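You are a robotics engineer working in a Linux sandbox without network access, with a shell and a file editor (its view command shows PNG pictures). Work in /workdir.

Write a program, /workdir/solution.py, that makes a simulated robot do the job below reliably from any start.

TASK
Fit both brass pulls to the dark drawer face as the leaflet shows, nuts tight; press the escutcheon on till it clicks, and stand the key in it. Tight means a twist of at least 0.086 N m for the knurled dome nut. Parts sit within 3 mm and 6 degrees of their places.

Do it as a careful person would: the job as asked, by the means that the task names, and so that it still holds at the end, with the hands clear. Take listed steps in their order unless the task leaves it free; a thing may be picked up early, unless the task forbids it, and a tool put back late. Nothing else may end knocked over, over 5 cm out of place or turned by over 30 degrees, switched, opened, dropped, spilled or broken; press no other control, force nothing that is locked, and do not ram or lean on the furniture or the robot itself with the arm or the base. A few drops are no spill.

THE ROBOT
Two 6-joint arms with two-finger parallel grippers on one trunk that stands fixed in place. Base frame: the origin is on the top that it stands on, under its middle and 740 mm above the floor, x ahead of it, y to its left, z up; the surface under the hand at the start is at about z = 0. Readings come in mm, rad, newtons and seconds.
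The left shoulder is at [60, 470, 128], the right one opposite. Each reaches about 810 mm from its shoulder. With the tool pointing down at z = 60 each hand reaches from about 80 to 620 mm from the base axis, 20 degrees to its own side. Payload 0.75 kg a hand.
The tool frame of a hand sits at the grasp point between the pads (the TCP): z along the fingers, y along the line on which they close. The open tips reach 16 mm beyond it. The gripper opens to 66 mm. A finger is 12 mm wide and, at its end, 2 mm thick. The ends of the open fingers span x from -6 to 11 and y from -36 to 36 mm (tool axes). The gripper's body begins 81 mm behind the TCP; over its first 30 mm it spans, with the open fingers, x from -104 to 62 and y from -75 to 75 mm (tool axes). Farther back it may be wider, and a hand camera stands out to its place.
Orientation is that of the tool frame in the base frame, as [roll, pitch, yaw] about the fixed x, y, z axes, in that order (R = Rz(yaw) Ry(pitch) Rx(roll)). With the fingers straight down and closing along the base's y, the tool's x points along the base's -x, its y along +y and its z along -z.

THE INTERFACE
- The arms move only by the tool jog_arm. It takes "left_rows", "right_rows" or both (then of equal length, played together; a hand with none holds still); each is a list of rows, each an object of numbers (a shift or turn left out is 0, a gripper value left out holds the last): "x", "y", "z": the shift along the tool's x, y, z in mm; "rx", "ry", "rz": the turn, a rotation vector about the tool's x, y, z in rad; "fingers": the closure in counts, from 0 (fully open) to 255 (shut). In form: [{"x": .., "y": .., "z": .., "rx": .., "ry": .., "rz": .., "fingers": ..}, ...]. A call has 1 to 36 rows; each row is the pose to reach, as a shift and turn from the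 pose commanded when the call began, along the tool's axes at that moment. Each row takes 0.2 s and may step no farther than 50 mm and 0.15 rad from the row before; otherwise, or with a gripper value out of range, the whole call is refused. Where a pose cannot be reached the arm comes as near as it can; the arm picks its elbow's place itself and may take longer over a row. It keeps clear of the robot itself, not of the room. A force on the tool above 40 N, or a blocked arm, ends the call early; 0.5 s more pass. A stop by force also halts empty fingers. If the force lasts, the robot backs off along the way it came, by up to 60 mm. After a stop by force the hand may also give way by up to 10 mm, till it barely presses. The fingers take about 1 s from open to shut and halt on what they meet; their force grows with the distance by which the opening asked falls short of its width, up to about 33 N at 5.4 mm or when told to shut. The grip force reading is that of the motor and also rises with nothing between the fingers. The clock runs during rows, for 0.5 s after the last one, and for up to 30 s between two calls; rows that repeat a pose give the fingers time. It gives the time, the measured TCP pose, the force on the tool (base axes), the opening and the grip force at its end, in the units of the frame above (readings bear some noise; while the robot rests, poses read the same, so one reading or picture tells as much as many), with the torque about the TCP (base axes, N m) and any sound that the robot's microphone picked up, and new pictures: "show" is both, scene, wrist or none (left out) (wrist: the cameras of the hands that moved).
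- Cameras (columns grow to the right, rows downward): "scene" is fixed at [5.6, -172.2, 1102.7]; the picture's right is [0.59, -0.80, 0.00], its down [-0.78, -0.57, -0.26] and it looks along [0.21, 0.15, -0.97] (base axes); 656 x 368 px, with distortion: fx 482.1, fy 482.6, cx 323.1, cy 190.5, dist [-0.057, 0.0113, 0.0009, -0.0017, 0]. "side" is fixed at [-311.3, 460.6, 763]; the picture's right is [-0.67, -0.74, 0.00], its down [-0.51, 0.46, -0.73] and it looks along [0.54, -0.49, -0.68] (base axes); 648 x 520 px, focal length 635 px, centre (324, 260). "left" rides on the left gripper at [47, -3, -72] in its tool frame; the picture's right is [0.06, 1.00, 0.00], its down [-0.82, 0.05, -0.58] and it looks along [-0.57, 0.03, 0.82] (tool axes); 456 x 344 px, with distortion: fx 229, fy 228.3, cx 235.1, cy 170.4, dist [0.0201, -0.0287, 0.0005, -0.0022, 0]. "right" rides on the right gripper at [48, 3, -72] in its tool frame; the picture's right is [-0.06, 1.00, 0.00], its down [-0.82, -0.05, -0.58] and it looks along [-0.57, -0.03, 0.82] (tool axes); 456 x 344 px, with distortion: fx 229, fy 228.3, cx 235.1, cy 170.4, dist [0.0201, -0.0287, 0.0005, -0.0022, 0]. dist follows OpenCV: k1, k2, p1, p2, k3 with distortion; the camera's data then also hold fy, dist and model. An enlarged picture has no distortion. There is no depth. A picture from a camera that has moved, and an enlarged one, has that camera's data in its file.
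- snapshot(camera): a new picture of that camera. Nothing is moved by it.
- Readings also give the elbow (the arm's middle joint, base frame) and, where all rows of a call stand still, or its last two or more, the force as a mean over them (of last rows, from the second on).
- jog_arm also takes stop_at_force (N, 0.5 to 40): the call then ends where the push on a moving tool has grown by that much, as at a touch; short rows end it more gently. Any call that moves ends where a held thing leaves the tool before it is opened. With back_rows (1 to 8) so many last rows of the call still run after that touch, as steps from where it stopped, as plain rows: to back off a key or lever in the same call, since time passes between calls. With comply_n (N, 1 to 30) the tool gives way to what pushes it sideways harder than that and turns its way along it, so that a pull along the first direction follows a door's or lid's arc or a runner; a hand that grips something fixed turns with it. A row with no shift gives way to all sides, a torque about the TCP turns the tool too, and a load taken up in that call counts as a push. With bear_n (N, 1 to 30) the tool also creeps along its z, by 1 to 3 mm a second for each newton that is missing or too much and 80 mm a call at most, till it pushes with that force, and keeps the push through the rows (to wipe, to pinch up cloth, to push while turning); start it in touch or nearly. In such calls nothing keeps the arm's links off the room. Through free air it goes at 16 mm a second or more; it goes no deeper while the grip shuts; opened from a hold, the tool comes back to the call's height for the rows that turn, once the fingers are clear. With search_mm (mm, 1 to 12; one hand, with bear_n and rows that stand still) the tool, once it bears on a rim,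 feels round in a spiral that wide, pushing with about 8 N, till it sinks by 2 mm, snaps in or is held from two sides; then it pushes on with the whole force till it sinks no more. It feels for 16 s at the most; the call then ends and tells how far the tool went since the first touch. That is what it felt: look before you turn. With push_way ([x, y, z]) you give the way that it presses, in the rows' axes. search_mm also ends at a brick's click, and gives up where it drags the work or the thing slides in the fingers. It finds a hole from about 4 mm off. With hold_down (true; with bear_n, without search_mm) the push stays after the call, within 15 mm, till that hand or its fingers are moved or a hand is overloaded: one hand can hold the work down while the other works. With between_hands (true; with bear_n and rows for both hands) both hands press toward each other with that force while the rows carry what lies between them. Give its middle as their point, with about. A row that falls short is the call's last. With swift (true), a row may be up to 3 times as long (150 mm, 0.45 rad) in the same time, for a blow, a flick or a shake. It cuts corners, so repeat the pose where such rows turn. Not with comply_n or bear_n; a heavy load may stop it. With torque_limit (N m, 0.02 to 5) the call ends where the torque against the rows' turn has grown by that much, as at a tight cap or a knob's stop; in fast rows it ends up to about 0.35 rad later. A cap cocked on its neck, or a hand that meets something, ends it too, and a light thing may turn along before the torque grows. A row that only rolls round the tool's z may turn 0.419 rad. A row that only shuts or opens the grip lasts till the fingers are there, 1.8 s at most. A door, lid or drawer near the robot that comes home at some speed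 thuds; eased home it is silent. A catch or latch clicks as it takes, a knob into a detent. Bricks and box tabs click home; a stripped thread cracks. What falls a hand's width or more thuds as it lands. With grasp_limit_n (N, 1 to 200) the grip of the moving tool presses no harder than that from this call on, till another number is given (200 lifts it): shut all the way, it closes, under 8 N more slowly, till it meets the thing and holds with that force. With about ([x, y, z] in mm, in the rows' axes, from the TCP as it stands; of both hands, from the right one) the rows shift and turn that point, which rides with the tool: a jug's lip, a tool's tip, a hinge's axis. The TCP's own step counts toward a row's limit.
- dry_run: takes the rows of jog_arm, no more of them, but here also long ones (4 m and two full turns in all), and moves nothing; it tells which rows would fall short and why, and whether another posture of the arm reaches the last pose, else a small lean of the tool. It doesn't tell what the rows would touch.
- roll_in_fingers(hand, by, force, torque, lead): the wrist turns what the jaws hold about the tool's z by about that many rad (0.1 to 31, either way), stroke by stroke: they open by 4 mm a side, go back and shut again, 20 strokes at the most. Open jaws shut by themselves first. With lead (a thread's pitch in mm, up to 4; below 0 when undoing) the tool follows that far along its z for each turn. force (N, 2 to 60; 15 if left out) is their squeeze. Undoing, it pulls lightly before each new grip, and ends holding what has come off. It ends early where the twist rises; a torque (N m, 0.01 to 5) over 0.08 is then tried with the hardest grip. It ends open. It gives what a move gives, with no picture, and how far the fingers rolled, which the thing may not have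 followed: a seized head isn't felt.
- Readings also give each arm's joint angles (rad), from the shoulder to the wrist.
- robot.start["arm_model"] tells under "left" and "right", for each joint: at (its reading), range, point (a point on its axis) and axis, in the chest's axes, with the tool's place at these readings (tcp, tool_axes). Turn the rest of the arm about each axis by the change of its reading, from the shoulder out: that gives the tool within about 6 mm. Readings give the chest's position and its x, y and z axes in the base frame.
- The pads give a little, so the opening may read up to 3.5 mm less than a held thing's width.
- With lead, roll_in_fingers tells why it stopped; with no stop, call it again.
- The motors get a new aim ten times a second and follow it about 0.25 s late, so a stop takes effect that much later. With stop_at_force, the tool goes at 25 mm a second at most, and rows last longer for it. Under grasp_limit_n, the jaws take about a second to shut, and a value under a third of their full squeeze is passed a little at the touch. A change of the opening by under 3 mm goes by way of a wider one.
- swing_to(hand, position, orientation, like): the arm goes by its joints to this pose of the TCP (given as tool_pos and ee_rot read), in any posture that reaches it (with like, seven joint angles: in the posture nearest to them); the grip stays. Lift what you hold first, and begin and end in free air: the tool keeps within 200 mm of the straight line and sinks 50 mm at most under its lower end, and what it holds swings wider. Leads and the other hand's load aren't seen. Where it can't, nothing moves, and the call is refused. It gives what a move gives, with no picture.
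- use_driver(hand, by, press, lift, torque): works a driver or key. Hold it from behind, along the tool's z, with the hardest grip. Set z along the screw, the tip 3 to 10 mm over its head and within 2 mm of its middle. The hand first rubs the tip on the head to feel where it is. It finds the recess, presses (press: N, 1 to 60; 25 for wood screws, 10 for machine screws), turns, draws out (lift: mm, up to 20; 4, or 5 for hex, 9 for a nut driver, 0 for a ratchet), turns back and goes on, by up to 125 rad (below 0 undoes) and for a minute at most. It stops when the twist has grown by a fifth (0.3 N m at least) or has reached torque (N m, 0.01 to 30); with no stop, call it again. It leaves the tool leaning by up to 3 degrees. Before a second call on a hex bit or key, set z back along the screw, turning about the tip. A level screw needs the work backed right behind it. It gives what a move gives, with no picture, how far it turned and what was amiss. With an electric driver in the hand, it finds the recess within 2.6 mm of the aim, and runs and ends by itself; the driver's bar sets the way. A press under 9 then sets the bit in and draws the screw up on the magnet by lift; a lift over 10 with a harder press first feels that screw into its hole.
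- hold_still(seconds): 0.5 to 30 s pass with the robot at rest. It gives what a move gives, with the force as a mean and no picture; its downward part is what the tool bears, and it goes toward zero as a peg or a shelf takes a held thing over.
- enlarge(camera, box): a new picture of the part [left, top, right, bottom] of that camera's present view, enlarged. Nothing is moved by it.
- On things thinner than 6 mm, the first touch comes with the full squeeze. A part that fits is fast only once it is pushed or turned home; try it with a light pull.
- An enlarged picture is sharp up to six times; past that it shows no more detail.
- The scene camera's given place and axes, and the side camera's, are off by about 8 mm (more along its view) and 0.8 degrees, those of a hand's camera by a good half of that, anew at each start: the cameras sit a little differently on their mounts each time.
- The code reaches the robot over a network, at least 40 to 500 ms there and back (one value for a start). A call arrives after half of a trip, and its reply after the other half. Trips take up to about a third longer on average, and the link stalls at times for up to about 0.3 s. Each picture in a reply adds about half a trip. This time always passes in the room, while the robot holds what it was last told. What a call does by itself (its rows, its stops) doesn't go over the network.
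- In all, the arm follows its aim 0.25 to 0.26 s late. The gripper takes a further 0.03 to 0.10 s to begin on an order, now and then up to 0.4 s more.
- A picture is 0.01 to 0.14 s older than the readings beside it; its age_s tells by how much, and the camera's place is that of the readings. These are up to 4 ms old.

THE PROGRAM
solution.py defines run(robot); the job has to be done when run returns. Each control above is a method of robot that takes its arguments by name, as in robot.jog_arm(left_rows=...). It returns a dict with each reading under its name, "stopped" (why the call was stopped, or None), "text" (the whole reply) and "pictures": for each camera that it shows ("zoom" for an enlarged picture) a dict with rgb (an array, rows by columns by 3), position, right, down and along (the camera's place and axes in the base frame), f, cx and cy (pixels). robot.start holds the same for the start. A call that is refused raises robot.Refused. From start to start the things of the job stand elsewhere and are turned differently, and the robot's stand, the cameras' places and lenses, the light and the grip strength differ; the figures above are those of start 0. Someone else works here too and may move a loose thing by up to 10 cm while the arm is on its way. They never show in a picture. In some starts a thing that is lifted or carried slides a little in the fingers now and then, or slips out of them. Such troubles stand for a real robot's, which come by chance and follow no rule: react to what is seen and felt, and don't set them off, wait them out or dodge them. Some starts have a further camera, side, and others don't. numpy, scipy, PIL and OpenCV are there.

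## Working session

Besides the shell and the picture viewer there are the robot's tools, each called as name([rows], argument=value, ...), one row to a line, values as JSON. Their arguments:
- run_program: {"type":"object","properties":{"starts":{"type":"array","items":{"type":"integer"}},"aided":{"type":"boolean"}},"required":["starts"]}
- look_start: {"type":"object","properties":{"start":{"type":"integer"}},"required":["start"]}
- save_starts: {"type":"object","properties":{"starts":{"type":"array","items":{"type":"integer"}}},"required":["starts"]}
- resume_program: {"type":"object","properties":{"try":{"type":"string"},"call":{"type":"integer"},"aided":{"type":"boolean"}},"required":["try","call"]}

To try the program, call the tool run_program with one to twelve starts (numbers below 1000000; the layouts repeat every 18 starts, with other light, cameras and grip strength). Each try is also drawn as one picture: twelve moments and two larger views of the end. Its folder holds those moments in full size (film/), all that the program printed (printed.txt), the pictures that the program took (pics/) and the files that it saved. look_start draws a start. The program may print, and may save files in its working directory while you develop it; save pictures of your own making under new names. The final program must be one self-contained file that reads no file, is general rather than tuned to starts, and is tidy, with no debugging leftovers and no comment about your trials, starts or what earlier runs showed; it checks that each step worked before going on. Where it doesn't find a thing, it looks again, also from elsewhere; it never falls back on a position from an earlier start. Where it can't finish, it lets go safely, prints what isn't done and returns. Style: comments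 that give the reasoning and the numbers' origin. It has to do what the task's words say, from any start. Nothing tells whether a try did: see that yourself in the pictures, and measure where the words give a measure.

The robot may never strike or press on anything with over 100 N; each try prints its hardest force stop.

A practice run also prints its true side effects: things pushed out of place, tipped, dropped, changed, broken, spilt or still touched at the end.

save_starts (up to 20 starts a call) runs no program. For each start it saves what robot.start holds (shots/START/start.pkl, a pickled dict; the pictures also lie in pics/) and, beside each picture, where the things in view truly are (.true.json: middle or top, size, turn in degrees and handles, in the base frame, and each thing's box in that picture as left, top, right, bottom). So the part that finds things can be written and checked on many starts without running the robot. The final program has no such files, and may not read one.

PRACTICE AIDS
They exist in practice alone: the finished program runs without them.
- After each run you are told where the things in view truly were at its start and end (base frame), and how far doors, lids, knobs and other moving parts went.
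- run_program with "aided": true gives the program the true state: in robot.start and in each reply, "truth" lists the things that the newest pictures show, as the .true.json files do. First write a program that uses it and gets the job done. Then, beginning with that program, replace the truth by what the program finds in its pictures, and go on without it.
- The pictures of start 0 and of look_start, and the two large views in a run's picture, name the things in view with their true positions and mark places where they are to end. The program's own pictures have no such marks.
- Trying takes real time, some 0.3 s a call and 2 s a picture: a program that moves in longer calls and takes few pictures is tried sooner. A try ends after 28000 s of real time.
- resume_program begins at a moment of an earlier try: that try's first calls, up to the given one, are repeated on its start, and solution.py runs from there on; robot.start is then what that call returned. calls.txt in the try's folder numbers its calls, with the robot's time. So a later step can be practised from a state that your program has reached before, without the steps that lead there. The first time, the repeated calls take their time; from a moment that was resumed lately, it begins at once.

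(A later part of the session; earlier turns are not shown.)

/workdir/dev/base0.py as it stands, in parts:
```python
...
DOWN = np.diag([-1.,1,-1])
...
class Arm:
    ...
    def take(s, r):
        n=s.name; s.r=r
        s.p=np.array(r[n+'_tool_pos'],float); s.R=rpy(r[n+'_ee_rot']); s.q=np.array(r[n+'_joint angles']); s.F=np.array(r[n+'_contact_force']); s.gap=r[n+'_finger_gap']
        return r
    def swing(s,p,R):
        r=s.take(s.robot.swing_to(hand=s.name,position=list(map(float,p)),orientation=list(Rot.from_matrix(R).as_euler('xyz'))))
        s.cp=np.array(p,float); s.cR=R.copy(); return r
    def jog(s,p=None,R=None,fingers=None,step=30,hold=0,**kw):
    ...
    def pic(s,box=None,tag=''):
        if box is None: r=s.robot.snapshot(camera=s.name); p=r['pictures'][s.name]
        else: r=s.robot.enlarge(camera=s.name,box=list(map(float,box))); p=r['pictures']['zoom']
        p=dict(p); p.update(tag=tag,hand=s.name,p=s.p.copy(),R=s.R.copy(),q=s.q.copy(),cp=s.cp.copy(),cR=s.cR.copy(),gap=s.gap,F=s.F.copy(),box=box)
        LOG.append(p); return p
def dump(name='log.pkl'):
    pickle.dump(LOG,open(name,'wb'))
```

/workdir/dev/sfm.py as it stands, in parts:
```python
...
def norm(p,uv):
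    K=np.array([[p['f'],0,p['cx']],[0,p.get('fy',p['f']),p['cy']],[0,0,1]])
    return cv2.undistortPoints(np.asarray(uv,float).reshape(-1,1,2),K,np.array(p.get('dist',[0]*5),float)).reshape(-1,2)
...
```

```bash
cd /workdir; cat > dev/kin.py <<'EOF'
import numpy as np, pickle, sys
from scipy.spatial.transform import Rotation as Rot
from scipy.optimize import least_squares
np.set_printoptions(precision=3,suppress=True,linewidth=170)
def rv(v): return Rot.from_rotvec(v).as_matrix()
def lg(R): return Rot.from_matrix(R).as_rotvec()
def camR(p):
    M=np.c_[p['right'],p['down'],p['along']]; U,_,V=np.linalg.svd(M); return U@V
J=[0,1,3,4,5,6]
def fk(m,q):
    R=np.eye(3);t=np.array([0,0,128.]); ax=[];pt=[]
    for k,j in enumerate(J):
        a=np.array(m['axis'][j]);a=a/np.linalg.norm(a);p=np.array(m['point'][j])
        ax.append(R@a);pt.append(R@p+t)
        Q=rv(a*(q[k]-m['at'][j])); t=t+R@(p-Q@p); R=R@Q
    U,_,V=np.linalg.svd(np.array(m['tool_axes']).T)
    return R@np.array(m['tcp'])+t,R@U@V,np.array(ax),np.array(pt)
def ik(m,p,R,q):
    q=q.copy()
    for _ in range(8):
        a,B,ax,pt=fk(m,q); Jm=np.r_[np.cross(ax,a-pt).T,ax.T]
        q+=np.linalg.solve(Jm,np.r_[p-a,lg(R@B.T)])
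    return q
def grav(m,q):
    a,B,ax,pt=fk(m,q)
    ms=[(1,(pt[1]+pt[2])/2,.8),(2,(pt[2]+pt[4])/2,.9),(4,a-B[:,2]*130,.9)]
    return np.array([sum(np.cross(c-pt[k],[0,0,-9.81e-3*w])@ax[k] for j,c,w in ms if j>=k or (j==4 and k==5)) for k in range(6)])
if __name__=='__main__':
  run=sys.argv[1]
  LOG=pickle.load(open(run+'/log.pkl','rb')); S=pickle.load(open(run+'/sfm.pkl','rb'))
  P=[p for p in LOG if p['tag']=='cal']; M=LOG[-1]['model']
  for h in ('left','right'):
    m=M[h]; I=[i for i,p in enumerate(P) if p['hand']==h]
    Q=np.array([P[i]['q'][J] for i in I]); QC=np.array([ik(m,P[i]['cp'],P[i]['cR'],P[i]['q'][J]) for i in I])
    print(h,'fk vs read',np.std([fk(m,q)[0]-P[i]['p'] for q,i in zip(Q,I)],0),np.mean([fk(m,q)[0]-P[i]['p'] for q,i in zip(Q,I)],0))
    T=np.array([grav(m,q) for q in Q]); Sg=np.sign(np.diff(Q,axis=0,prepend=Q[:1]))
    for k in range(6):
        A=np.c_[np.ones(len(Q)),T[:,k],Sg[:,k]][1:]; c=np.linalg.lstsq(A,(Q-QC)[1:,k],rcond=1e-3)[0]
        print(' lag j',k,c*1000,'res',np.round(1000*np.std(A@c-(Q-QC)[1:,k]),2),'T',T[:,k].min().round(2),T[:,k].max().round(2))
    p0=P[I[0]]; cp=p0['R'].T@(p0['position']-p0['p']); cR=p0['R'].T@camR(p0)
    ok=S['cnt'][I]>40
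    def res(x,use):
        x=x*use; out=[]
        for n,i in enumerate(I):
            if not ok[n]: continue
            q=Q[n]+x[:6]+x[18:24]*T[n]+x[24:30]*Sg[n]+x[31:37]*np.tanh(T[n]/.05)+x[37:43]*(Q[n]-Q.mean(0))
            a,B,_,_=fk(m,q)
            c=a+B@(cp+x[6:9]*100); Rc=B@rv(x[9:12])@cR
            c=rv(x[15:18])@(c-[300,0,0])*(1+x[30])+[300,0,0]+x[12:15]*100; Rc=rv(x[15:18])@Rc
            out.append(np.r_[S['C'][i]-c,lg(S['R'][i]@Rc.T)*250])
        return np.array(out)
    for nm,idx in (('off',[*range(18),30]),('off+flex',[*range(24),30]),('off+flex+back',[*range(31)]),('all',range(43))):
        use=np.zeros(43);use[list(idx)]=1
        s=least_squares(lambda x:np.r_[res(x,use).ravel(),x/.05],np.zeros(43),loss='soft_l1')
        r=res(s.x,use); x=s.x*use
        print(nm,'rms',np.sqrt((r**2).mean(0)))
        if nm in('off+flex+back','all'):print('  off',np.degrees(x[:6]),'cam',x[6:9]*100,np.degrees(x[9:12]),'base',x[12:15]*100,np.degrees(x[15:18]),'\n  flex',np.degrees(x[18:24]),'back',np.degrees(x[24:30]),'scale',x[30].round(3),'\n  gback',np.degrees(x[31:37]),'gain',x[37:])
EOF
sleep 120; export OMP_NUM_THREADS=1; python3 dev/kin.py runs/004_start0;  python3 dev/kin.py runs/004_start4
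```

```text
left fk vs read [0.252 0.222 0.324] [-0.031  0.097 -0.027]
 lag j 0 [-0.424  0.    -1.78 ] res 4.73 T 0.0 0.0
 lag j 1 [275.397 -52.756  -3.67 ] res 320.06 T 2.44 9.16
 lag j 2 [ 8878.475 -2283.643   -73.755] res 600.55 T 3.51 4.03
 lag j 3 [ -9.686 378.607  -0.623] res 104.05 T -0.17 0.14
 lag j 4 [-32.515 269.235 -42.506] res 308.24 T -0.23 0.08
 lag j 5 [-30.91   -0.003 -34.508] res 161.18 T -0.0 0.0
off rms [0.354 0.193 0.329 0.304 0.276 0.245]
off+flex rms [0.356 0.194 0.323 0.28  0.258 0.251]
off+flex+back rms [0.346 0.193 0.316 0.26  0.255 0.249]
  off [-1.134 -0.741  0.42   2.385 -0.35   0.071] cam [ 1.353 -1.013  2.92 ] [ 0.038 -0.692  0.169] base [ 1.052 -1.083 -2.216] [-0.104  0.592 -0.345] 
  flex [-0.    -0.    -0.059  0.053 -0.293 -0.003] back [-0.01   0.007 -0.016  0.016 -0.022 -0.001] scale -0.004 
  gback [0. 0. 0. 0. 0. 0.] gain [0. 0. 0. 0. 0. 0.]
all rms [0.34  0.191 0.316 0.258 0.261 0.244]
  off [-1.126 -0.289  0.143  2.381 -0.388  0.071] cam [ 1.339 -1.021  2.876] [ 0.038 -0.692  0.171] base [ 0.942 -0.87  -1.932] [-0.104  0.589 -0.339] 
  flex [ 0.    -0.018 -0.027 -0.099 -0.184 -0.003] back [-0.006  0.006 -0.018  0.016 -0.029 -0.005] scale -0.004 
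  gback [-0.    -0.289  0.143 -0.022  0.    -0.07 ] gain [-0.001  0.002  0.001 -0.003  0.002  0.   ]
right fk vs read [0.307 0.238 0.288] [ 0.011 -0.063 -0.035]
 lag j 0 [-0.09  0.   -2.95] res 3.53 T 0.0 0.0
 lag j 1 [-8.488  3.688 -9.771] res 4.85 T 0.44 9.12
 lag j 2 [ 1.534  2.097 -8.361] res 5.49 T 3.63 4.07
 lag j 3 [-0.147 19.271 -1.719] res 2.23 T -0.17 0.17
 lag j 4 [ 0.314  5.795 -1.866] res 3.96 T -0.23 0.11
 lag j 5 [ 0.251 -0.    -4.666] res 3.15 T -0.0 0.0
off rms [0.294 0.212 0.298 0.288 0.326 0.293]
off+flex rms [0.294 0.215 0.289 0.283 0.33  0.289]
off+flex+back rms [0.296 0.213 0.288 0.28  0.326 0.291]
  off [-1.432 -0.221 -0.21   2.04   0.401  0.783] cam [-0.504  1.993  7.462] [-0.205 -0.133  0.24 ] base [ 0.63 -0.34 -0.72] [0.032 0.23  0.904] 
  flex [-0.    -0.008  0.043 -0.086 -0.112  0.   ] back [-0.     0.003  0.008 -0.006  0.     0.007] scale -0.006 
  gback [0. 0. 0. 0. 0. 0.] gain [0. 0. 0. 0. 0. 0.]
all rms [0.289 0.218 0.291 0.272 0.323 0.288]
  off [-1.434 -0.203 -0.035  2.057  0.4    0.786] cam [-0.482  1.988  7.48 ] [-0.202 -0.133  0.244] base [ 0.562 -0.487 -0.399] [0.039 0.224 0.914] 
  flex [ 0.     0.029  0.005  0.115 -0.198  0.   ] back [ 0.     0.001  0.006 -0.005  0.001  0.009] scale -0.006 
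  gback [-0.    -0.203 -0.035  0.026  0.045  0.01 ] gain [ 0.    -0.003  0.001  0.004  0.002 -0.   ]
left fk vs read [0.229 0.225 0.295] [ 0.075 -0.024  0.026]
 lag j 0 [-0.149  0.    -3.112] res 4.65 T 0.0 0.0
 lag j 1 [-397.212   79.829  -17.374] res 434.57 T 2.45 9.13
 lag j 2 [-10196.956   2621.492     99.001] res 854.39 T 3.52 4.03
 lag j 3 [   9.393 -516.475   -3.68 ] res 142.35 T -0.17 0.15
 lag j 4 [ 58.389 -22.087  61.494] res 415.75 T -0.23 0.08
 lag j 5 [40.796  0.001 35.713] res 226.18 T -0.0 0.0
off rms [0.332 0.421 2.647 1.463 1.539 0.554]
off+flex rms [0.327 0.411 2.625 1.443 1.539 0.545]
off+flex+back rms [0.325 0.42  2.608 1.428 1.526 0.531]
  off [-0.172  0.1    0.327 -3.235  2.179  0.78 ] cam [ 1.161 -1.832 -2.114] [ 0.113  0.094 -0.298] base [  2.857 -11.77   -0.41 ] [ 0.356 -0.081 -0.238] 
  flex [-0.     0.011 -0.054  0.096  0.325  0.002] back [0.006 0.015 0.031 0.004 0.023 0.033] scale -0.01 
  gback [0. 0. 0. 0. 0. 0.] gain [0. 0. 0. 0. 0. 0.]
all rms [0.332 0.42  2.47  1.313 1.453 0.53 ]
  off [-0.157  0.692 -0.165 -3.252  2.108  0.769] cam [ 1.129 -1.816 -1.915] [ 0.114  0.094 -0.292] base [  2.831 -11.728  -0.235] [ 0.374 -0.063 -0.204] 
  flex [-0.    -0.198  0.12  -0.266  0.982 -0.   ] back [0.005 0.02  0.037 0.002 0.003 0.036] scale -0.009 
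  gback [ 0.     0.692 -0.165 -0.04  -0.103 -0.003] gain [-0.     0.02  -0.001 -0.007  0.003 -0.   ]
right fk vs read [0.262 0.238 0.35 ] [-0.077  0.058 -0.052]
 lag j 0 [-0.064  0.    -3.738] res 2.93 T 0.0 0.0
 lag j 1 [-1.899  2.345 -8.901] res 4.09 T 0.51 9.09
 lag j 2 [38.692 -7.004 -8.431] res 3.98 T 3.63 4.07
 lag j 3 [-0.368 23.697 -1.86 ] res 2.3 T -0.17 0.17
 lag j 4 [-0.301 16.044 -1.143] res 2.93 T -0.24 0.11
 lag j 5 [-1.25   0.    -7.218] res 4.59 T -0.0 0.0
off rms [0.519 0.307 0.373 0.482 0.708 0.332]
off+flex rms [0.517 0.305 0.377 0.438 0.717 0.335]
off+flex+back rms [0.525 0.308 0.377 0.432 0.702 0.319]
  off [-1.509  0.367  0.316  4.816 -1.76  -0.937] cam [ 9.813  0.316 -5.55 ] [-0.053  0.006 -0.964] base [-1.317 -9.897  3.326] [ 0.178 -0.445  1.199] 
  flex [-0.    -0.002 -0.082 -0.315  0.033 -0.002] back [ 0.005  0.001 -0.002  0.023 -0.012  0.018] scale -0.009 
  gback [0. 0. 0. 0. 0. 0.] gain [0. 0. 0. 0. 0. 0.]
all rms [0.52  0.315 0.381 0.426 0.704 0.298]
  off [-1.519  0.26   0.165  4.844 -1.778 -0.943] cam [ 9.72   0.328 -5.723] [-0.058  0.002 -0.974] base [-1.293 -9.501  2.791] [ 0.175 -0.448  1.2  ] 
  flex [ 0.    -0.035 -0.071 -0.15   0.096 -0.001] back [ 0.007  0.005  0.003  0.023 -0.016  0.013] scale -0.008 
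  gback [-0.     0.26   0.165  0.072 -0.03  -0.024] gain [-0.001  0.001 -0.002  0.008 -0.002  0.   ]
```

```bash
cd /workdir
cat > dev/kin0.py <<'EOF'
JJ=[0,1,3,4,5,6]
def fk(m,q):
    R=np.eye(3);t=np.array([0,0,128.]); ax=[];pt=[]
    for k,j in enumerate(JJ):
        a=np.array(m['axis'][j]);a=a/np.linalg.norm(a);p=np.array(m['point'][j])
        ax.append(R@a);pt.append(R@p+t)
        Q=rv(a*(q[k]-m['at'][j])); t=t+R@(p-Q@p); R=R@Q
    U,_,V=np.linalg.svd(np.array(m['tool_axes']).T)
    return R@np.array(m['tcp'])+t,R@U@V,np.array(ax),np.array(pt)
def ik(m,p,R,q):
    q=q.copy()
    for _ in range(8):
        a,B,ax,pt=fk(m,q); Jm=np.r_[np.cross(ax,a-pt).T,ax.T]
        q+=np.linalg.solve(Jm,np.r_[p-a,lg(R@B.T)])
    return q
EOF
cat > dev/e3.py <<'EOF'
def run(robot):
    A=Arm(robot,'right'); m=robot.start['arm_model']['right']
    A.swing([310,-90,130],DOWN)
    out=open('out.txt','w')
    print(robot.dry_run(right_rows=[dict(z=5.)])['text'],file=out)
    q0=ik(m,A.cp,A.cR,A.q[JJ])
    def go(q,tag,pic=False,**kw):
        p,R,_,_=fk(m,q); r=A.jog(p,R,**kw)
        LOG.append(dict(tag=tag,qc=q.copy(),q=A.q[JJ],p=A.p,R=A.R,F=A.F,T=r['right_torque'],t=r['time_s']))
        if pic: A.pic((150,40,302,155),'z'+tag)
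    for j in range(6):
        st=0.002 if j in(1,2) else 0.001
        for k in list(range(1,16))+list(range(14,-16,-1))+list(range(-14,1)):
            q=q0.copy(); q[j]+=k*st; go(q,'j%d'%j,pic=(j==0 and abs(k)<=15))
    for j in range(6):
        for k in (6,12,18,24,18,12,6,0,-6,-12,-18,-24,0):
            q=q0.copy(); q[j]+=k*.002; go(q,'b%d'%j)
    for z in list(range(130,100,-1))+list(range(100,131,1)):
        go(ik(m,np.array([310,-90,z]),DOWN,q0),'z')
    for i in range(5):
        r=A.take(robot.hold_still(seconds=3)); LOG.append(dict(tag='still',qc=q0,q=A.q[JJ],p=A.p,R=A.R,F=A.F,T=r['right_torque'],t=r['time_s'])); A.pic((150,40,302,155),'zstill')
    LOG.append(dict(tag='model',model=robot.start['arm_model']))
    dump()
EOF
cat dev/base0.py dev/kin0.py dev/e3.py > solution.py; python3 dev/kin.py runs/004_start10 | grep -A2 -E "^off\+flex\+back"
```

```text
off+flex+back rms [0.271 0.258 0.298 0.247 0.3   0.251]
  off [-1.742  0.501  0.403  2.458  1.002  0.594] cam [ 4.478 -5.608 -9.186] [0.187 0.392 0.376] base [ 3.704 -8.013  1.821] [-0.044 -0.253 -1.073] 
  flex [-0.    -0.014 -0.151 -0.074 -0.022 -0.001] back [-0.002  0.016  0.024  0.008 -0.007  0.02 ] scale 0.001 
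--
off+flex+back rms [0.428 0.413 0.324 0.373 0.464 0.355]
  off [-1.752 -0.283  0.627  2.721 -0.94  -0.458] cam [0.093 1.384 5.991] [ 0.02  -0.468 -0.851] base [-0.724 -3.931 -0.23 ] [ 0.049 -0.084  0.733] 
  flex [-0.    -0.002 -0.055 -0.093  0.004 -0.007] back [-0.003  0.002  0.007  0.001 -0.002  0.008] scale 0.002 
```

run_program(starts=[0])

```text
start 0: the program ran to its end; ended at 437 s after 571 calls; force stops 0; side effects: none; picture: runs/005_start0/film.png
truly, at the start (base frame, mm): brass backplate middle [264.0, 273.0, 22.0], turned -91.0 degrees; brass bail middle [182.0, 193.0, 3.0], turned 118.0 degrees; brass backplate middle [344.0, 230.0, 22.0], turned -106.0 degrees; brass bail middle [193.0, 348.0, 3.0], turned 79.0 degrees; brass pivot collar middle [232.0, -111.0, 6.0], turned 123.0 degrees; brass pivot collar middle [338.0, -319.0, 15.0], turned -172.0 degrees; brass pivot collar middle [433.0, -373.0, 6.0], turned 175.0 degrees; brass pivot collar middle [321.0, -469.0, 15.0], turned -122.0 degrees; steel drawer key middle [363.0, -456.0, 41.0], turned -90.0 degrees; knurled dome nut middle [379.0, -87.0, 7.0], turned -153.0 degrees; knurled dome nut middle [181.0, -108.0, 7.0], turned -96.0 degrees; knurled dome nut middle [119.0, -166.0, 7.0], turned 129.0 degrees; knurled dome nut middle [197.0, -527.0, 7.0], turned -42.0 degrees; brass escutcheon middle [289.0, -384.0, 10.0], turned -112.0 degrees; brasses leaflet middle [553.0, -115.0, 133.0], turned -87.0 degrees; work gloves middle [598.0, 349.0, 13.0], turned -70.0 degrees
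truly, at the end (base frame, mm): brass backplate middle [264.0, 273.0, 22.0], turned -91.0 degrees; brass bail middle [182.0, 193.0, 3.0], turned 118.0 degrees; brass backplate middle [344.0, 230.0, 22.0], turned -106.0 degrees; brass bail middle [193.0, 348.0, 3.0], turned 79.0 degrees; brass pivot collar middle [232.0, -111.0, 6.0], turned 123.0 degrees; brass pivot collar middle [338.0, -319.0, 15.0], turned -172.0 degrees; brass pivot collar middle [433.0, -373.0, 6.0], turned 175.0 degrees; brass pivot collar middle [321.0, -469.0, 15.0], turned -122.0 degrees; steel drawer key middle [363.0, -456.0, 41.0], turned -90.0 degrees; knurled dome nut middle [379.0, -87.0, 7.0], turned -153.0 degrees; knurled dome nut middle [181.0, -108.0, 7.0], turned -96.0 degrees; knurled dome nut middle [119.0, -166.0, 7.0], turned 129.0 degrees; knurled dome nut middle [197.0, -527.0, 7.0], turned -42.0 degrees; brass escutcheon middle [289.0, -384.0, 10.0], turned -112.0 degrees; brasses leaflet middle [553.0, -115.0, 133.0], turned -87.0 degrees; work gloves middle [598.0, 349.0, 13.0], turned -70.0 degrees
```

```bash
cd /workdir; cat runs/005_start0/out.txt; python3 -c "import matplotlib; print(matplotlib.__version__)"; cat > dev/plot.py <<'EOF'
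import numpy as np, cv2
COL=[(200,0,0),(0,140,0),(0,0,220),(0,140,200),(180,0,180),(0,0,0)]
def plot(series,title='',w=420,h=260):
    im=np.full((h,w,3),255,np.uint8)
    xs=np.concatenate([s[0] for s in series]); ys=np.concatenate([s[1] for s in series])
    x0,x1,y0,y1=xs.min(),xs.max()+1e-9,ys.min(),ys.max()+1e-9
    for k,(x,y) in enumerate(series):
        P=np.c_[35+(np.asarray(x)-x0)/(x1-x0)*(w-45),h-20-(np.asarray(y)-y0)/(y1-y0)*(h-40)].astype(np.int32)
        cv2.polylines(im,[P],False,COL[k%6],1,cv2.LINE_AA)
        for p in P: cv2.circle(im,tuple(map(int,p)),2,COL[k%6],-1)
    for t,o in ((title,(60,12)),('%.3g'%y1,(0,24)),('%.3g'%y0,(0,h-20)),('%.3g'%x0,(30,h-4)),('%.3g'%x1,(w-45,h-4))): cv2.putText(im,t,o,0,.4,(0,0,0),1)
    return im
def grid(ims,cols,out):
    h=max(i.shape[0] for i in ims); w=max(i.shape[1] for i in ims)
    g=np.zeros((-(-len(ims)//cols)*h,cols*w,3),np.uint8)
    for k,i in enumerate(ims): g[k//cols*h:k//cols*h+i.shape[0],k%cols*w:k%cols*w+i.shape[1]]=i
    cv2.imwrite(out,g)
EOF
cat > dev/a3.py <<'EOF'
import sys; sys.path.insert(0,'dev')
from plot import *; from kin import *
import pickle
L=pickle.load(open('runs/005_start0/log.pkl','rb')); m=L[-1]['model']['right']
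ims=[]; q0=L[0]['qc'].copy(); q0[0]-=.001
for j in range(6):
    ser=[]
    for t in 'jb':
        D=[d for d in L if d['tag']==t+str(j)]
        ser.append((np.array([d['qc'][j]-q0[j] for d in D])*1000,np.array([d['q'][j]-q0[j] for d in D])*1000))
    ims.append(plot(ser,'j%d'%j))
D=[d for d in L if d['tag']=='z']
ims.append(plot([(np.arange(len(D)),np.array([d['p'][k]-fk(m,d['qc'])[0][k] for d in D])) for k in range(3)],'z move err'))
Z=[d for d in L if d['tag']=='zj0']; D=[d for d in L if d['tag']=='j0']
def spot(d):
    g=d['rgb'].astype(np.float32)[:,:,0]; g=cv2.GaussianBlur(g,(0,0),2); w=np.clip(np.median(g)*.6-g,0,None); w[250:]=0; w[:,:60]=0; w[:,-60:]=0
    y,x=np.indices(w.shape); return (w*x).sum()/w.sum()
s=np.array([spot(d) for d in Z]); 
ims.append(plot([(np.array([d['qc'][0]-q0[0] for d in D])*1000,s)],'cam px vs cmd'))
ims.append(plot([(np.array([d['q'][0]-q0[0] for d in D])*1000,s)],'cam px vs read'))
grid(ims,3,'v/a.png')
for d in L:
    if d['tag']=='still': print(d['t'],d['p'],d['q'],d['F'])
print([round(spot(d),2) for d in L if d['tag']=='zstill'])
EOF
python3 dev/a3.py
```

```text
every row is in reach
422.0 [307.4 -96.1 112.2] [ 0.988  0.377  1.44  -0.002  1.365  0.988] [ 0.5  1.7 -2.3]
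425.7 [307.7 -95.8 113.1] [ 0.988  0.375  1.44  -0.002  1.367  0.988] [ 0.7  1.3 -2.5]
429.4 [307.7 -95.4 114.2] [ 0.988  0.375  1.438 -0.002  1.367  0.988] [ 0.3  1.5 -1.9]
433.2 [307.9 -95.2 114.6] [ 0.988  0.374  1.436 -0.002  1.367  0.988] [ 1.1  1.1 -2.7]
436.9 [308.  -95.  115.3] [ 0.988  0.374  1.436 -0.002  1.367  0.988] [ 0.9  1.7 -1. ]
[np.float64(nan), np.float64(nan), np.float64(246.9), np.float64(245.35), np.float64(244.1)]Traceback (most recent call last):
  File "<string>", line 1, in <module>
    import matplotlib; print(matplotlib.__version__)
    ^^^^^^^^^^^^^^^^^
ModuleNotFoundError: No module named 'matplotlib'
/workdir/dev/a3.py:17: RuntimeWarning: invalid value encountered in scalar divide
  y,x=np.indices(w.shape); return (w*x).sum()/w.sum()
```

View /workdir/v/a.png

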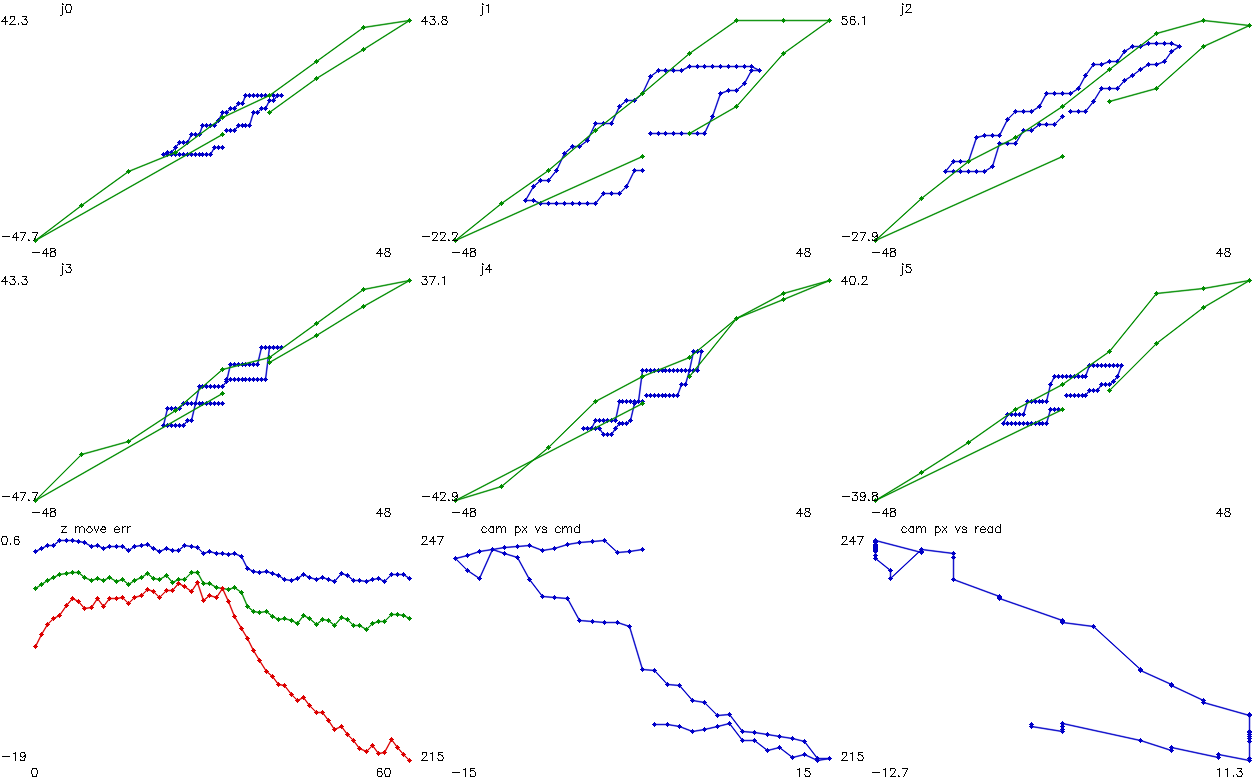

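```bash
cd /workdir
cat > dev/joint.py <<'EOF'
import sys; sys.path.insert(0,'dev')
from kin import *
run=sys.argv[1]
LOG=pickle.load(open(run+'/log.pkl','rb')); S=pickle.load(open(run+'/sfm.pkl','rb'))
P=[p for p in LOG if p['tag']=='cal']; M=LOG[-1]['model']
mount={}
for h in M:
    Z=[p for p in P if p['hand']==h]
    mount[h]=(np.mean([p['R'].T@(p['position']-p['p']) for p in Z],0),Rot.from_matrix([p['R'].T@camR(p) for p in Z]).mean().as_matrix())
    print(h,mount[h][0],np.std([p['R'].T@(p['position']-p['p']) for p in Z],0))
def cam(p,x):
    h=p['hand']; x=x[:12] if h=='left' else x[12:24]
    a,B,_,_=fk(M[h],p['q'][J]+x[:6]); return a+B@(mount[h][0]+x[6:9]*100),B@rv(x[9:12])@mount[h][1]
def res(x):
    out=[]
    for i,p in enumerate(P):
        if S['cnt'][i]<40: continue
        c,Rc=cam(p,x); G=rv(x[27:30])
        out.append(np.r_[G@(S['C'][i]-[300,0,0])*(1+x[30])+[300,0,0]+x[24:27]*100-c,lg(G@S['R'][i]@Rc.T)*250])
    return np.array(out)
s=least_squares(lambda x:np.r_[res(x).ravel(),x/.1],np.zeros(31),loss='soft_l1'); x=s.x
print(np.sqrt((res(x)**2).mean(0)))
for o in (0,12): print(np.degrees(x[o:o+6]),x[o+6:o+9]*100,np.degrees(x[o+9:o+12]))
print(x[24:27]*100,np.degrees(x[27:30]),x[30])
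X=((S['X']-[300,0,0])*(1+x[30]))@rv(x[27:30]).T+[300,0,0]+x[24:27]*100
G=X[S['good']]; print(np.histogram(G[:,2],np.arange(-6,50,1))[0])
Q=G[np.abs(G[:,2])<4]; print('table plane',np.linalg.lstsq(np.c_[Q[:,:2]-[300,0],np.ones(len(Q))],Q[:,2],rcond=None)[0]*[1000,1000,1])
pickle.dump(dict(x=x,M=M,mount=mount),open(run+'/cal.pkl','wb'))
EOF
export OMP_NUM_THREADS=1; for s in 0 10; do python3 dev/joint.py runs/004_start$s; done
```

```text
left [ 47.065  -3.26  -70.98 ] [0.412 0.65  0.208]
right [ 47.615   2.741 -72.535] [0.193 0.296 0.185]
[0.517 0.382 0.453 0.387 0.338 0.328]
[-0.748 -0.876  0.151  2.423 -0.086  0.009] [ 1.078 -1.114  2.833] [ 0.105 -0.666  0.269]
[-0.819 -0.729  0.071  1.925  0.523  0.715] [-0.318  1.556  8.254] [-0.226 -0.092  0.285]
[-5.699  0.823  4.176] [ 0.087 -0.511 -0.199] 0.0007631126626249077
[ 0  1  1  0  2  0  5 20 43 54 29 33 44 20 17 20 10 12 20 35 23 15  9  8  9  9  4  6 17 25 39 36 24  8  8 10 25 19 31 22  7  7  8  4  2 13 10  7  1  4  6  0  2  4  6]
table plane [ 0.047 -0.485  2.592]
left [ 47.868  -2.955 -70.971] [0.423 0.448 0.146]
right [ 47.596   2.936 -72.346] [0.276 0.273 0.295]
[0.448 0.415 0.359 0.352 0.41  0.32 ]
[-1.161  0.096 -0.22   2.387  1.207  0.678] [ 4.405 -5.408 -8.71 ] [0.202 0.419 0.56 ]
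[-0.721 -0.475  0.518  2.709 -0.858 -0.609] [0.234 1.085 6.503] [ 0.048 -0.418 -0.907]
[-8.635  6.835  1.482] [-0.036  0.077  0.41 ] -0.004382571212190448
[  1   1   1   6   6  14  51 159  46  22  13  11  22  10  13  12  16  24  25  14   6   5   4   4   9  22  20  29  34  32  11  12  11  15  16  15  15  10   8   6   5   7
  10  12   9   5   6   8   7   8   1   4   8   3  11]
table plane [-1.456 -0.743  1.434]
```

```bash
cd /workdir; python3 - <<'EOF'
import re
s=open('dev/joint.py').read()
s=s.replace("def cam(p,x):","""for p in P:
    h=p['hand']; Rt=camR(p)@mount[h][1].T; p['qq']=ik(M[h],p['position']-Rt@mount[h][0],Rt,p['q'][J]); p['T']=grav(M[h],p['qq'])
def cam(p,x):
    fl=np.array([0,x[31],x[32],x[33],x[34],0])*.1*(p['T']-[0,5,4,0,0,0])""").replace("p['q'][J]+x[:6]","p['qq']+x[:6]+fl").replace("np.zeros(31)","np.zeros(35)").replace("print(x[24:27]*100","print(x[31:]*100,x[24:27]*100").replace("print(np.histogram(G[:,2],np.arange(-6,50,1))[0])","")
open('dev/joint.py','w').write(s)
EOF
export OMP_NUM_THREADS=1; for s in 0 10; do python3 dev/joint.py runs/004_start$s; done
```

```text
left [ 47.065  -3.26  -70.98 ] [0.412 0.65  0.208]
right [ 47.615   2.741 -72.535] [0.193 0.296 0.185]
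[0.598 0.466 0.393 0.326 0.306 0.324]
[-0.764 -1.033  0.105  2.428  0.017  0.067] [ 0.714 -1.566  3.155] [ 0.096 -0.626  0.337]
[-0.834 -0.748  0.042  1.868  0.539  0.687] [-0.172  1.354  7.456] [-0.233 -0.043  0.314]
[ 0.256 -0.887  1.106  0.616] [-5.623  0.202  5.082] [ 0.058 -0.499 -0.215] 0.0004100014374212317
table plane [-3.075 -2.758  2.398]
left [ 47.868  -2.955 -70.971] [0.423 0.448 0.146]
right [ 47.596   2.936 -72.346] [0.276 0.273 0.295]
[0.442 0.378 0.298 0.271 0.333 0.148]
[-1.177  0.037 -0.307  2.39   1.271  0.696] [ 4.733 -5.463 -8.288] [0.177 0.433 0.549]
[-0.699 -0.532  0.618  2.682 -0.911 -0.622] [0.415 1.089 6.006] [ 0.06  -0.433 -0.918]
[ 0.129 -0.94  -1.163  2.299] [-9.035  6.905  1.676] [-0.034  0.048  0.445] -0.003912984434503099
table plane [-0.833 -0.67   1.59 ]
```

```bash
cd /workdir; cat > dev/core0.py <<'EOF'
import numpy as np, cv2, pickle, time
from scipy.spatial.transform import Rotation as Rot
def rpy(v): return Rot.from_euler('xyz', v).as_matrix()
def rv(v): return Rot.from_rotvec(v).as_matrix()
def lg(R): return Rot.from_matrix(R).as_rotvec()
def Rz(a): return rv([0,0,a])
def ortho(M):
    U,_,V=np.linalg.svd(M); return U@V
DOWN = np.diag([-1.,1,-1]); JJ=[0,1,3,4,5,6]
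LOG=[]
def fk(m,q):
    R=np.eye(3);t=np.array([0,0,128.]); ax=[];pt=[]
    for k,j in enumerate(JJ):
        a=np.array(m['axis'][j]);a=a/np.linalg.norm(a);p=np.array(m['point'][j])
        ax.append(R@a);pt.append(R@p+t)
        Q=rv(a*(q[k]-m['at'][j])); t=t+R@(p-Q@p); R=R@Q
    return R@np.array(m['tcp'])+t,R@ortho(np.array(m['tool_axes']).T),np.array(ax),np.array(pt)
def ik(m,p,R,q):
    q=q.copy()
    for _ in range(30):
        a,B,ax,pt=fk(m,q); Jm=np.r_[np.cross(ax,a-pt).T,ax.T]
        d=np.linalg.solve(Jm,np.r_[p-a,lg(R@B.T)]); n=np.abs(d).max(); q+=d*min(1,.3/max(n,1e-9))
        if n<1e-6: break
    return q
class Arm:
    def __init__(s, robot, name, off=np.zeros(6), cam=None):
        s.robot=robot; s.name=name; s.m=robot.start['arm_model'][name]; s.off=np.array(off); s.cam=cam; s.take(robot.start); s.qc=s.q.copy()
    def take(s, r):
        n=s.name; s.r=r
        s.q=ik(s.m,np.array(r[n+'_tool_pos'],float),rpy(r[n+'_ee_rot']),np.array(r[n+'_joint angles'])[JJ]); s.F=np.array(r[n+'_contact_force']); s.gap=r[n+'_finger_gap']
        s.p,s.R=fk(s.m,s.q+s.off)[:2]
        return r
    def solve(s,p,R):
        q=s.q+s.off
        for t in np.linspace(0,1,5)[1:]: q=ik(s.m,s.p+(np.array(p,float)-s.p)*t,rv(lg(R@s.R.T)*t)@s.R,q)
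        return q-s.off
    def lag(s,q,d):
        a,_,_,pt=fk(s.m,q); r=np.linalg.norm((a-pt[0])[:2])/480
        return np.array([0,.014*r,.011,0,0,0])-d*np.array([.004,.013*r,.007,.002,.002,.004])
    def swing(s,p,R):
        q=s.solve(p,R); q=q-s.lag(q,0); p,R=fk(s.m,q)[:2]
        r=s.take(s.robot.swing_to(hand=s.name,position=list(map(float,p)),orientation=list(Rot.from_matrix(R).as_euler('xyz'))))
        s.qc=q; return r
    def sync(s):
        return s.swing(s.p,s.R)
    def jogq(s,q,fingers=None,step=40,hold=0,**kw):
        cp,cR=fk(s.m,s.qc)[:2]; p,R=fk(s.m,q)[:2]
        d=cR.T@(p-cp); w=lg(cR.T@R)
        n=max(1,int(np.ceil(max(np.linalg.norm(d)/step,np.linalg.norm(w)/0.14))))
        rows=[]
        for i in list(range(1,n+1))+[n]*hold:
            row=dict(zip(('x','y','z','rx','ry','rz'),map(float,np.r_[d,w]*i/n)))
            if fingers is not None: row['fingers']=fingers
            rows.append(row)
        r=s.take(s.robot.jog_arm(**{s.name+'_rows':rows},**kw)); s.qc=q.copy()
        if r['stopped']: s.qc=s.q-s.lag(s.q,0); print('STOP',r['stopped'])
        return r
    def go(s,p,R,**kw):
        q=s.solve(p,R); return s.jogq(q-s.lag(q,np.clip((q-s.q)/.004,-1,1)),**kw)
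    def grip(s,f,hold=2,**kw): return s.jogq(s.qc,fingers=f,hold=hold,**kw)
    def pic(s,box=None,tag=''):
        if box is None: r=s.robot.snapshot(camera=s.name); p=r['pictures'][s.name]
        else: r=s.robot.enlarge(camera=s.name,box=list(map(float,box))); p=r['pictures']['zoom']
        s.take(r)
        p=dict(p); p.update(tag=tag,hand=s.name,p=s.p.copy(),R=s.R.copy(),q=s.q.copy(),gap=s.gap,F=s.F.copy(),box=box)
        LOG.append(p); return p
    def zoom(s,P,size,tag=''):
        c=s.p+s.R@s.cam[0]; Y=(s.R@s.cam[1]).T@(np.array(P)-c); u=235+229*Y[0]/Y[2]; v=170+229*Y[1]/Y[2]
        w=max(38,min(200,229*size/Y[2]/2)); h=w*344/456; u=np.clip(u,w,456-w); v=np.clip(v,h,344-h)
        return s.pic((u-w,v-h,u+w,v+h),tag)
def dump(name='log.pkl'):
    pickle.dump(LOG,open(name,'wb'))
EOF
python3 - <<'EOF'
import sys; sys.path.insert(0,'dev')
from kin import *
c=pickle.load(open('runs/004_start0/cal.pkl','rb')); x=c['x']
with open('dev/cal0.py','w') as f:
    f.write('CAL={\n')
    for h,o in (('left',0),('right',12)):
        f.write("'%s':(np.array(%s),(np.array(%s),rv(%s))),\n"%(h,x[o:o+6].round(5).tolist(),(c['mount'][h][0]+x[o+6:o+9]*100).round(2).tolist(),lg(rv(x[o+9:o+12])@c['mount'][h][1]).round(5).tolist()))
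    f.write('}\n')
EOF
cat dev/cal0.py
cat > dev/e4.py <<'EOF'
def run(robot):
    L=Arm(robot,'left',*CAL['left']); Rr=Arm(robot,'right',*CAL['right'])
    Rr.swing([300,-450,250],DOWN); L.swing([264,273,200],DOWN)
    def look(A,P,yaw,tilt,dist,size,tag,full=True):
        R=Rz(yaw)@rv([0,-tilt,0])@DOWN
        c=A.cam[0]+A.cam[1]@np.array([0,-.36,1])/1.063*dist
        p=np.array(P)-R@c
        if p[2]<78: p=p+R@(A.cam[0]-c)/(R@(A.cam[0]-c))[2]*(78-p[2])
        A.go(p+[0,0,25],R); A.go(p,R,hold=2)
        if full: A.pic(None,tag)
        A.zoom(P,size,tag)
    for yaw,tilt in ((0,-.25),(-1.2,0),(1.2,0),(0,.55)):
        look(L,[264,273,20],yaw,tilt,150,125,'plate')
    for yaw,tilt in ((0,-.25),(-1.2,0),(1.2,.3)):
        look(L,[182,193,3],yaw,tilt,150,105,'bail')
    L.go([220,200,120],DOWN); L.go([120,150,90],DOWN)
    for f in (0,85,170,215,255):
        L.grip(f,4); L.pic(None,'fing'); L.pic((130,60,330,211),'fing')
    L.grip(0)
    L.go([300,100,150],DOWN)
    for yaw,tilt in ((0,-.25),(-1.2,0),(0,.55)):
        look(L,[322,50,40],yaw,tilt,140,120,'studsL')
    L.go([300,100,180],DOWN); L.swing([300,450,250],DOWN)
    Rr.swing([320,-120,200],DOWN)
    for yaw,tilt in ((0,-.25),(1.2,0),(0,.6)):
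        look(Rr,[335,-80,35],yaw,tilt,130,50,'keyhole')
    for yaw,tilt in ((0,-.25),(1.2,0),(0,.6)):
        look(Rr,[325,-200,40],yaw,tilt,140,120,'studsR')
    Rr.go([250,-150,150],DOWN)
    for yaw,tilt in ((0,-.3),(1.5,.2),(1.5,.7)):
        look(Rr,[232,-111,6],yaw,tilt,130,40,'collar',False); Rr.zoom([181,-108,7],40,'nut')
    Rr.go([200,-150,150],Rz(.7)@DOWN); Rr.go([150,-150,90],DOWN)
    for f in (0,85,170,215,255):
        Rr.grip(f,4); Rr.pic(None,'fing'); Rr.pic((130,60,330,211),'fing')
    Rr.grip(0); Rr.go([280,-330,160],DOWN)
    for yaw,tilt in ((0,-.3),(-1.2,0),(1.2,0)):
        look(Rr,[289,-384,10],yaw,tilt,170,70,'esc')
    Rr.go([330,-420,160],DOWN)
    for yaw,tilt in ((0,-.1),(0,.5),(1.3,.5),(-1.3,.4)):
        look(Rr,[363,-456,48],yaw,tilt,170,90,'key')
    LOG.append(dict(tag='model',model=robot.start['arm_model']))
    dump()
EOF
cat dev/core0.py dev/cal0.py dev/e4.py > solution.py
```

```text
CAL={
'left':(np.array([-0.01333, -0.01804, 0.00183, 0.04238, 0.0003, 0.00117]),(np.array([47.78, -4.83, -67.82]),rv([-0.49528, -0.47269, 1.46376]))),
'right':(np.array([-0.01455, -0.01305, 0.00074, 0.0326, 0.00941, 0.01198]),(np.array([47.44, 4.09, -65.08]),rv([-0.47111, -0.4963, 1.58177]))),
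}
```

run_program(starts=[0])

```text
start 0: the program crashed; ended at 7 s after 5 calls; force stops 0; side effects: none; picture: runs/006_start0/film.png
truly, at the start (base frame, mm): brass backplate middle [264.0, 273.0, 22.0], turned -91.0 degrees; brass bail middle [182.0, 193.0, 3.0], turned 118.0 degrees; brass backplate middle [344.0, 230.0, 22.0], turned -106.0 degrees; brass bail middle [193.0, 348.0, 3.0], turned 79.0 degrees; brass pivot collar middle [232.0, -111.0, 6.0], turned 123.0 degrees; brass pivot collar middle [338.0, -319.0, 15.0], turned -172.0 degrees; brass pivot collar middle [433.0, -373.0, 6.0], turned 175.0 degrees; brass pivot collar middle [321.0, -469.0, 15.0], turned -122.0 degrees; steel drawer key middle [363.0, -456.0, 41.0], turned -90.0 degrees; knurled dome nut middle [379.0, -87.0, 7.0], turned -153.0 degrees; knurled dome nut middle [181.0, -108.0, 7.0], turned -96.0 degrees; knurled dome nut middle [119.0, -166.0, 7.0], turned 129.0 degrees; knurled dome nut middle [197.0, -527.0, 7.0], turned -42.0 degrees; brass escutcheon middle [289.0, -384.0, 10.0], turned -112.0 degrees; brasses leaflet middle [553.0, -115.0, 133.0], turned -87.0 degrees; work gloves middle [598.0, 349.0, 13.0], turned -70.0 degrees
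truly, at the end (base frame, mm): brass backplate middle [264.0, 273.0, 22.0], turned -91.0 degrees; brass bail middle [182.0, 193.0, 3.0], turned 118.0 degrees; brass backplate middle [344.0, 230.0, 22.0], turned -106.0 degrees; brass bail middle [193.0, 348.0, 3.0], turned 79.0 degrees; brass pivot collar middle [232.0, -111.0, 6.0], turned 123.0 degrees; brass pivot collar middle [338.0, -319.0, 15.0], turned -172.0 degrees; brass pivot collar middle [433.0, -373.0, 6.0], turned 175.0 degrees; brass pivot collar middle [321.0, -469.0, 15.0], turned -122.0 degrees; steel drawer key middle [363.0, -456.0, 41.0], turned -90.0 degrees; knurled dome nut middle [181.0, -108.0, 7.0], turned -96.0 degrees; knurled dome nut middle [119.0, -166.0, 7.0], turned 129.0 degrees; knurled dome nut middle [197.0, -527.0, 7.0], turned -42.0 degrees; brass escutcheon middle [289.0, -384.0, 10.0], turned -112.0 degrees; work gloves middle [598.0, 349.0, 13.0], turned -70.0 degrees; magnifying glass middle [630.0, -560.0, 9.0], turned -115.0 degrees; brasses leaflet middle [553.0, -115.0, 133.0], turned -87.0 degrees
Traceback (most recent call last):
  File "solution.py", line 89, in run
    look(L,[264,273,20],yaw,tilt,150,125,'plate')
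    ~~~~^^^^^^^^^^^^^^^^^^^^^^^^^^^^^^^^^^^^^^^^^
  File "solution.py", line 86, in look
    if full: A.pic(None,tag)
             ~~~~~^^^^^^^^^^
  File "solution.py", line 64, in pic
    s.take(r)
    ~~~~~~^^^
  File "solution.py", line 30, in take
    s.q=ik(s.m,np.array(r[n+'_tool_pos'],float),rpy(r[n+'_ee_rot']),np.array(r[n+'_joint angles'])[JJ]); s.F=np.array(r[n+'_contact_force']); s.gap=r[n+'_finger_gap']
                        ~^^^^^^^^^^^^^^^
KeyError: 'left_tool_pos'
```

```bash
cd /workdir; python3 - <<'EOF'
s=open('dev/core0.py').read()
s=s.replace("""        s.take(r)
        p=dict(p)""","""        Rt=camR(p)@s.nom[1].T; s.q=ik(s.m,p['position']-Rt@s.nom[0],Rt,s.q); s.p,s.R=fk(s.m,s.q+s.off)[:2]
        p=dict(p)""")
s=s.replace("s.qc=s.q.copy()\n","s.qc=s.q.copy()\n        p=robot.start['pictures'][name]; a,B=fk(s.m,np.array(s.m['at'])[JJ])[:2]; s.nom=(B.T@(p['position']-a),B.T@camR(p))\n",1)
s=s.replace("DOWN =","def camR(p): return ortho(np.c_[p['right'],p['down'],p['along']])\nDOWN =")
open('dev/core0.py','w').write(s)
EOF
python3 - <<'EOF'
exec(open('dev/core0.py').read())
for st in range(0,18,3):
    d=pickle.load(open(f'shots/{st}/start.pkl','rb'))
    class R: start=d
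    for h in ('left','right'):
        A=Arm(R,h); print(h,A.nom[0].round(2),lg(A.nom[1]).round(4),end=' ')
    print()
EOF
cat dev/core0.py dev/cal0.py dev/e4.py > solution.py
```

```text
left [ 46.82  -3.52 -71.17] [-0.489  -0.4607  1.4606] right [ 47.55   2.62 -72.52] [-0.4679 -0.4969  1.5756] 
left [ 46.72  -3.48 -71.  ] [-0.4886 -0.4607  1.4615] right [ 47.49   2.71 -72.67] [-0.4673 -0.4972  1.5762] 
left [ 47.51  -2.19 -71.23] [-0.4908 -0.4625  1.4601] right [ 48.06   2.93 -72.04] [-0.4695 -0.4994  1.5749] 
left [ 47.61  -2.09 -71.02] [-0.4893 -0.4628  1.46  ] right [ 47.56   2.96 -72.38] [-0.4684 -0.4993  1.5749] 
left [ 47.51  -3.58 -70.88] [-0.4889 -0.463   1.4602] right [ 47.67   2.83 -72.45] [-0.4675 -0.4993  1.5747] 
left [ 46.8   -2.22 -70.91] [-0.4885 -0.4614  1.4611] right [ 47.48   2.75 -72.61] [-0.4671 -0.4973  1.5759] 
```

run_program(starts=[0])

```text
start 0: the program ran to its end; ended at 152 s after 149 calls; force stops 0; side effects: none; picture: runs/007_start0/film.png
truly, at the start (base frame, mm): brass backplate middle [264.0, 273.0, 22.0], turned -91.0 degrees; brass bail middle [182.0, 193.0, 3.0], turned 118.0 degrees; brass backplate middle [344.0, 230.0, 22.0], turned -106.0 degrees; brass bail middle [193.0, 348.0, 3.0], turned 79.0 degrees; brass pivot collar middle [232.0, -111.0, 6.0], turned 123.0 degrees; brass pivot collar middle [338.0, -319.0, 15.0], turned -172.0 degrees; brass pivot collar middle [433.0, -373.0, 6.0], turned 175.0 degrees; brass pivot collar middle [321.0, -469.0, 15.0], turned -122.0 degrees; steel drawer key middle [363.0, -456.0, 41.0], turned -90.0 degrees; knurled dome nut middle [379.0, -87.0, 7.0], turned -153.0 degrees; knurled dome nut middle [181.0, -108.0, 7.0], turned -96.0 degrees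; knurled dome nut middle [119.0, -166.0, 7.0], turned 129.0 degrees; knurled dome nut middle [197.0, -527.0, 7.0], turned -42.0 degrees; brass escutcheon middle [289.0, -384.0, 10.0], turned -112.0 degrees; brasses leaflet middle [553.0, -115.0, 133.0], turned -87.0 degrees; work gloves middle [598.0, 349.0, 13.0], turned -70.0 degrees
truly, at the end (base frame, mm): brass backplate middle [264.0, 273.0, 22.0], turned -91.0 degrees; brass bail middle [182.0, 193.0, 3.0], turned 118.0 degrees; brass backplate middle [344.0, 230.0, 22.0], turned -106.0 degrees; brass bail middle [193.0, 348.0, 3.0], turned 79.0 degrees; brass pivot collar middle [232.0, -111.0, 6.0], turned 123.0 degrees; brass pivot collar middle [338.0, -319.0, 15.0], turned -172.0 degrees; brass pivot collar middle [433.0, -373.0, 6.0], turned 175.0 degrees; brass pivot collar middle [321.0, -469.0, 15.0], turned -122.0 degrees; steel drawer key middle [363.0, -456.0, 41.0], turned -90.0 degrees; knurled dome nut middle [181.0, -108.0, 7.0], turned -96.0 degrees; knurled dome nut middle [119.0, -166.0, 7.0], turned 129.0 degrees; knurled dome nut middle [197.0, -527.0, 7.0], turned -42.0 degrees; brass escutcheon middle [289.0, -384.0, 10.0], turned -112.0 degrees; magnifying glass middle [630.0, -560.0, 9.0], turned -115.0 degrees; brasses leaflet middle [553.0, -115.0, 133.0], turned -87.0 degrees; work gloves middle [598.0, 349.0, 13.0], turned -70.0 degrees
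```

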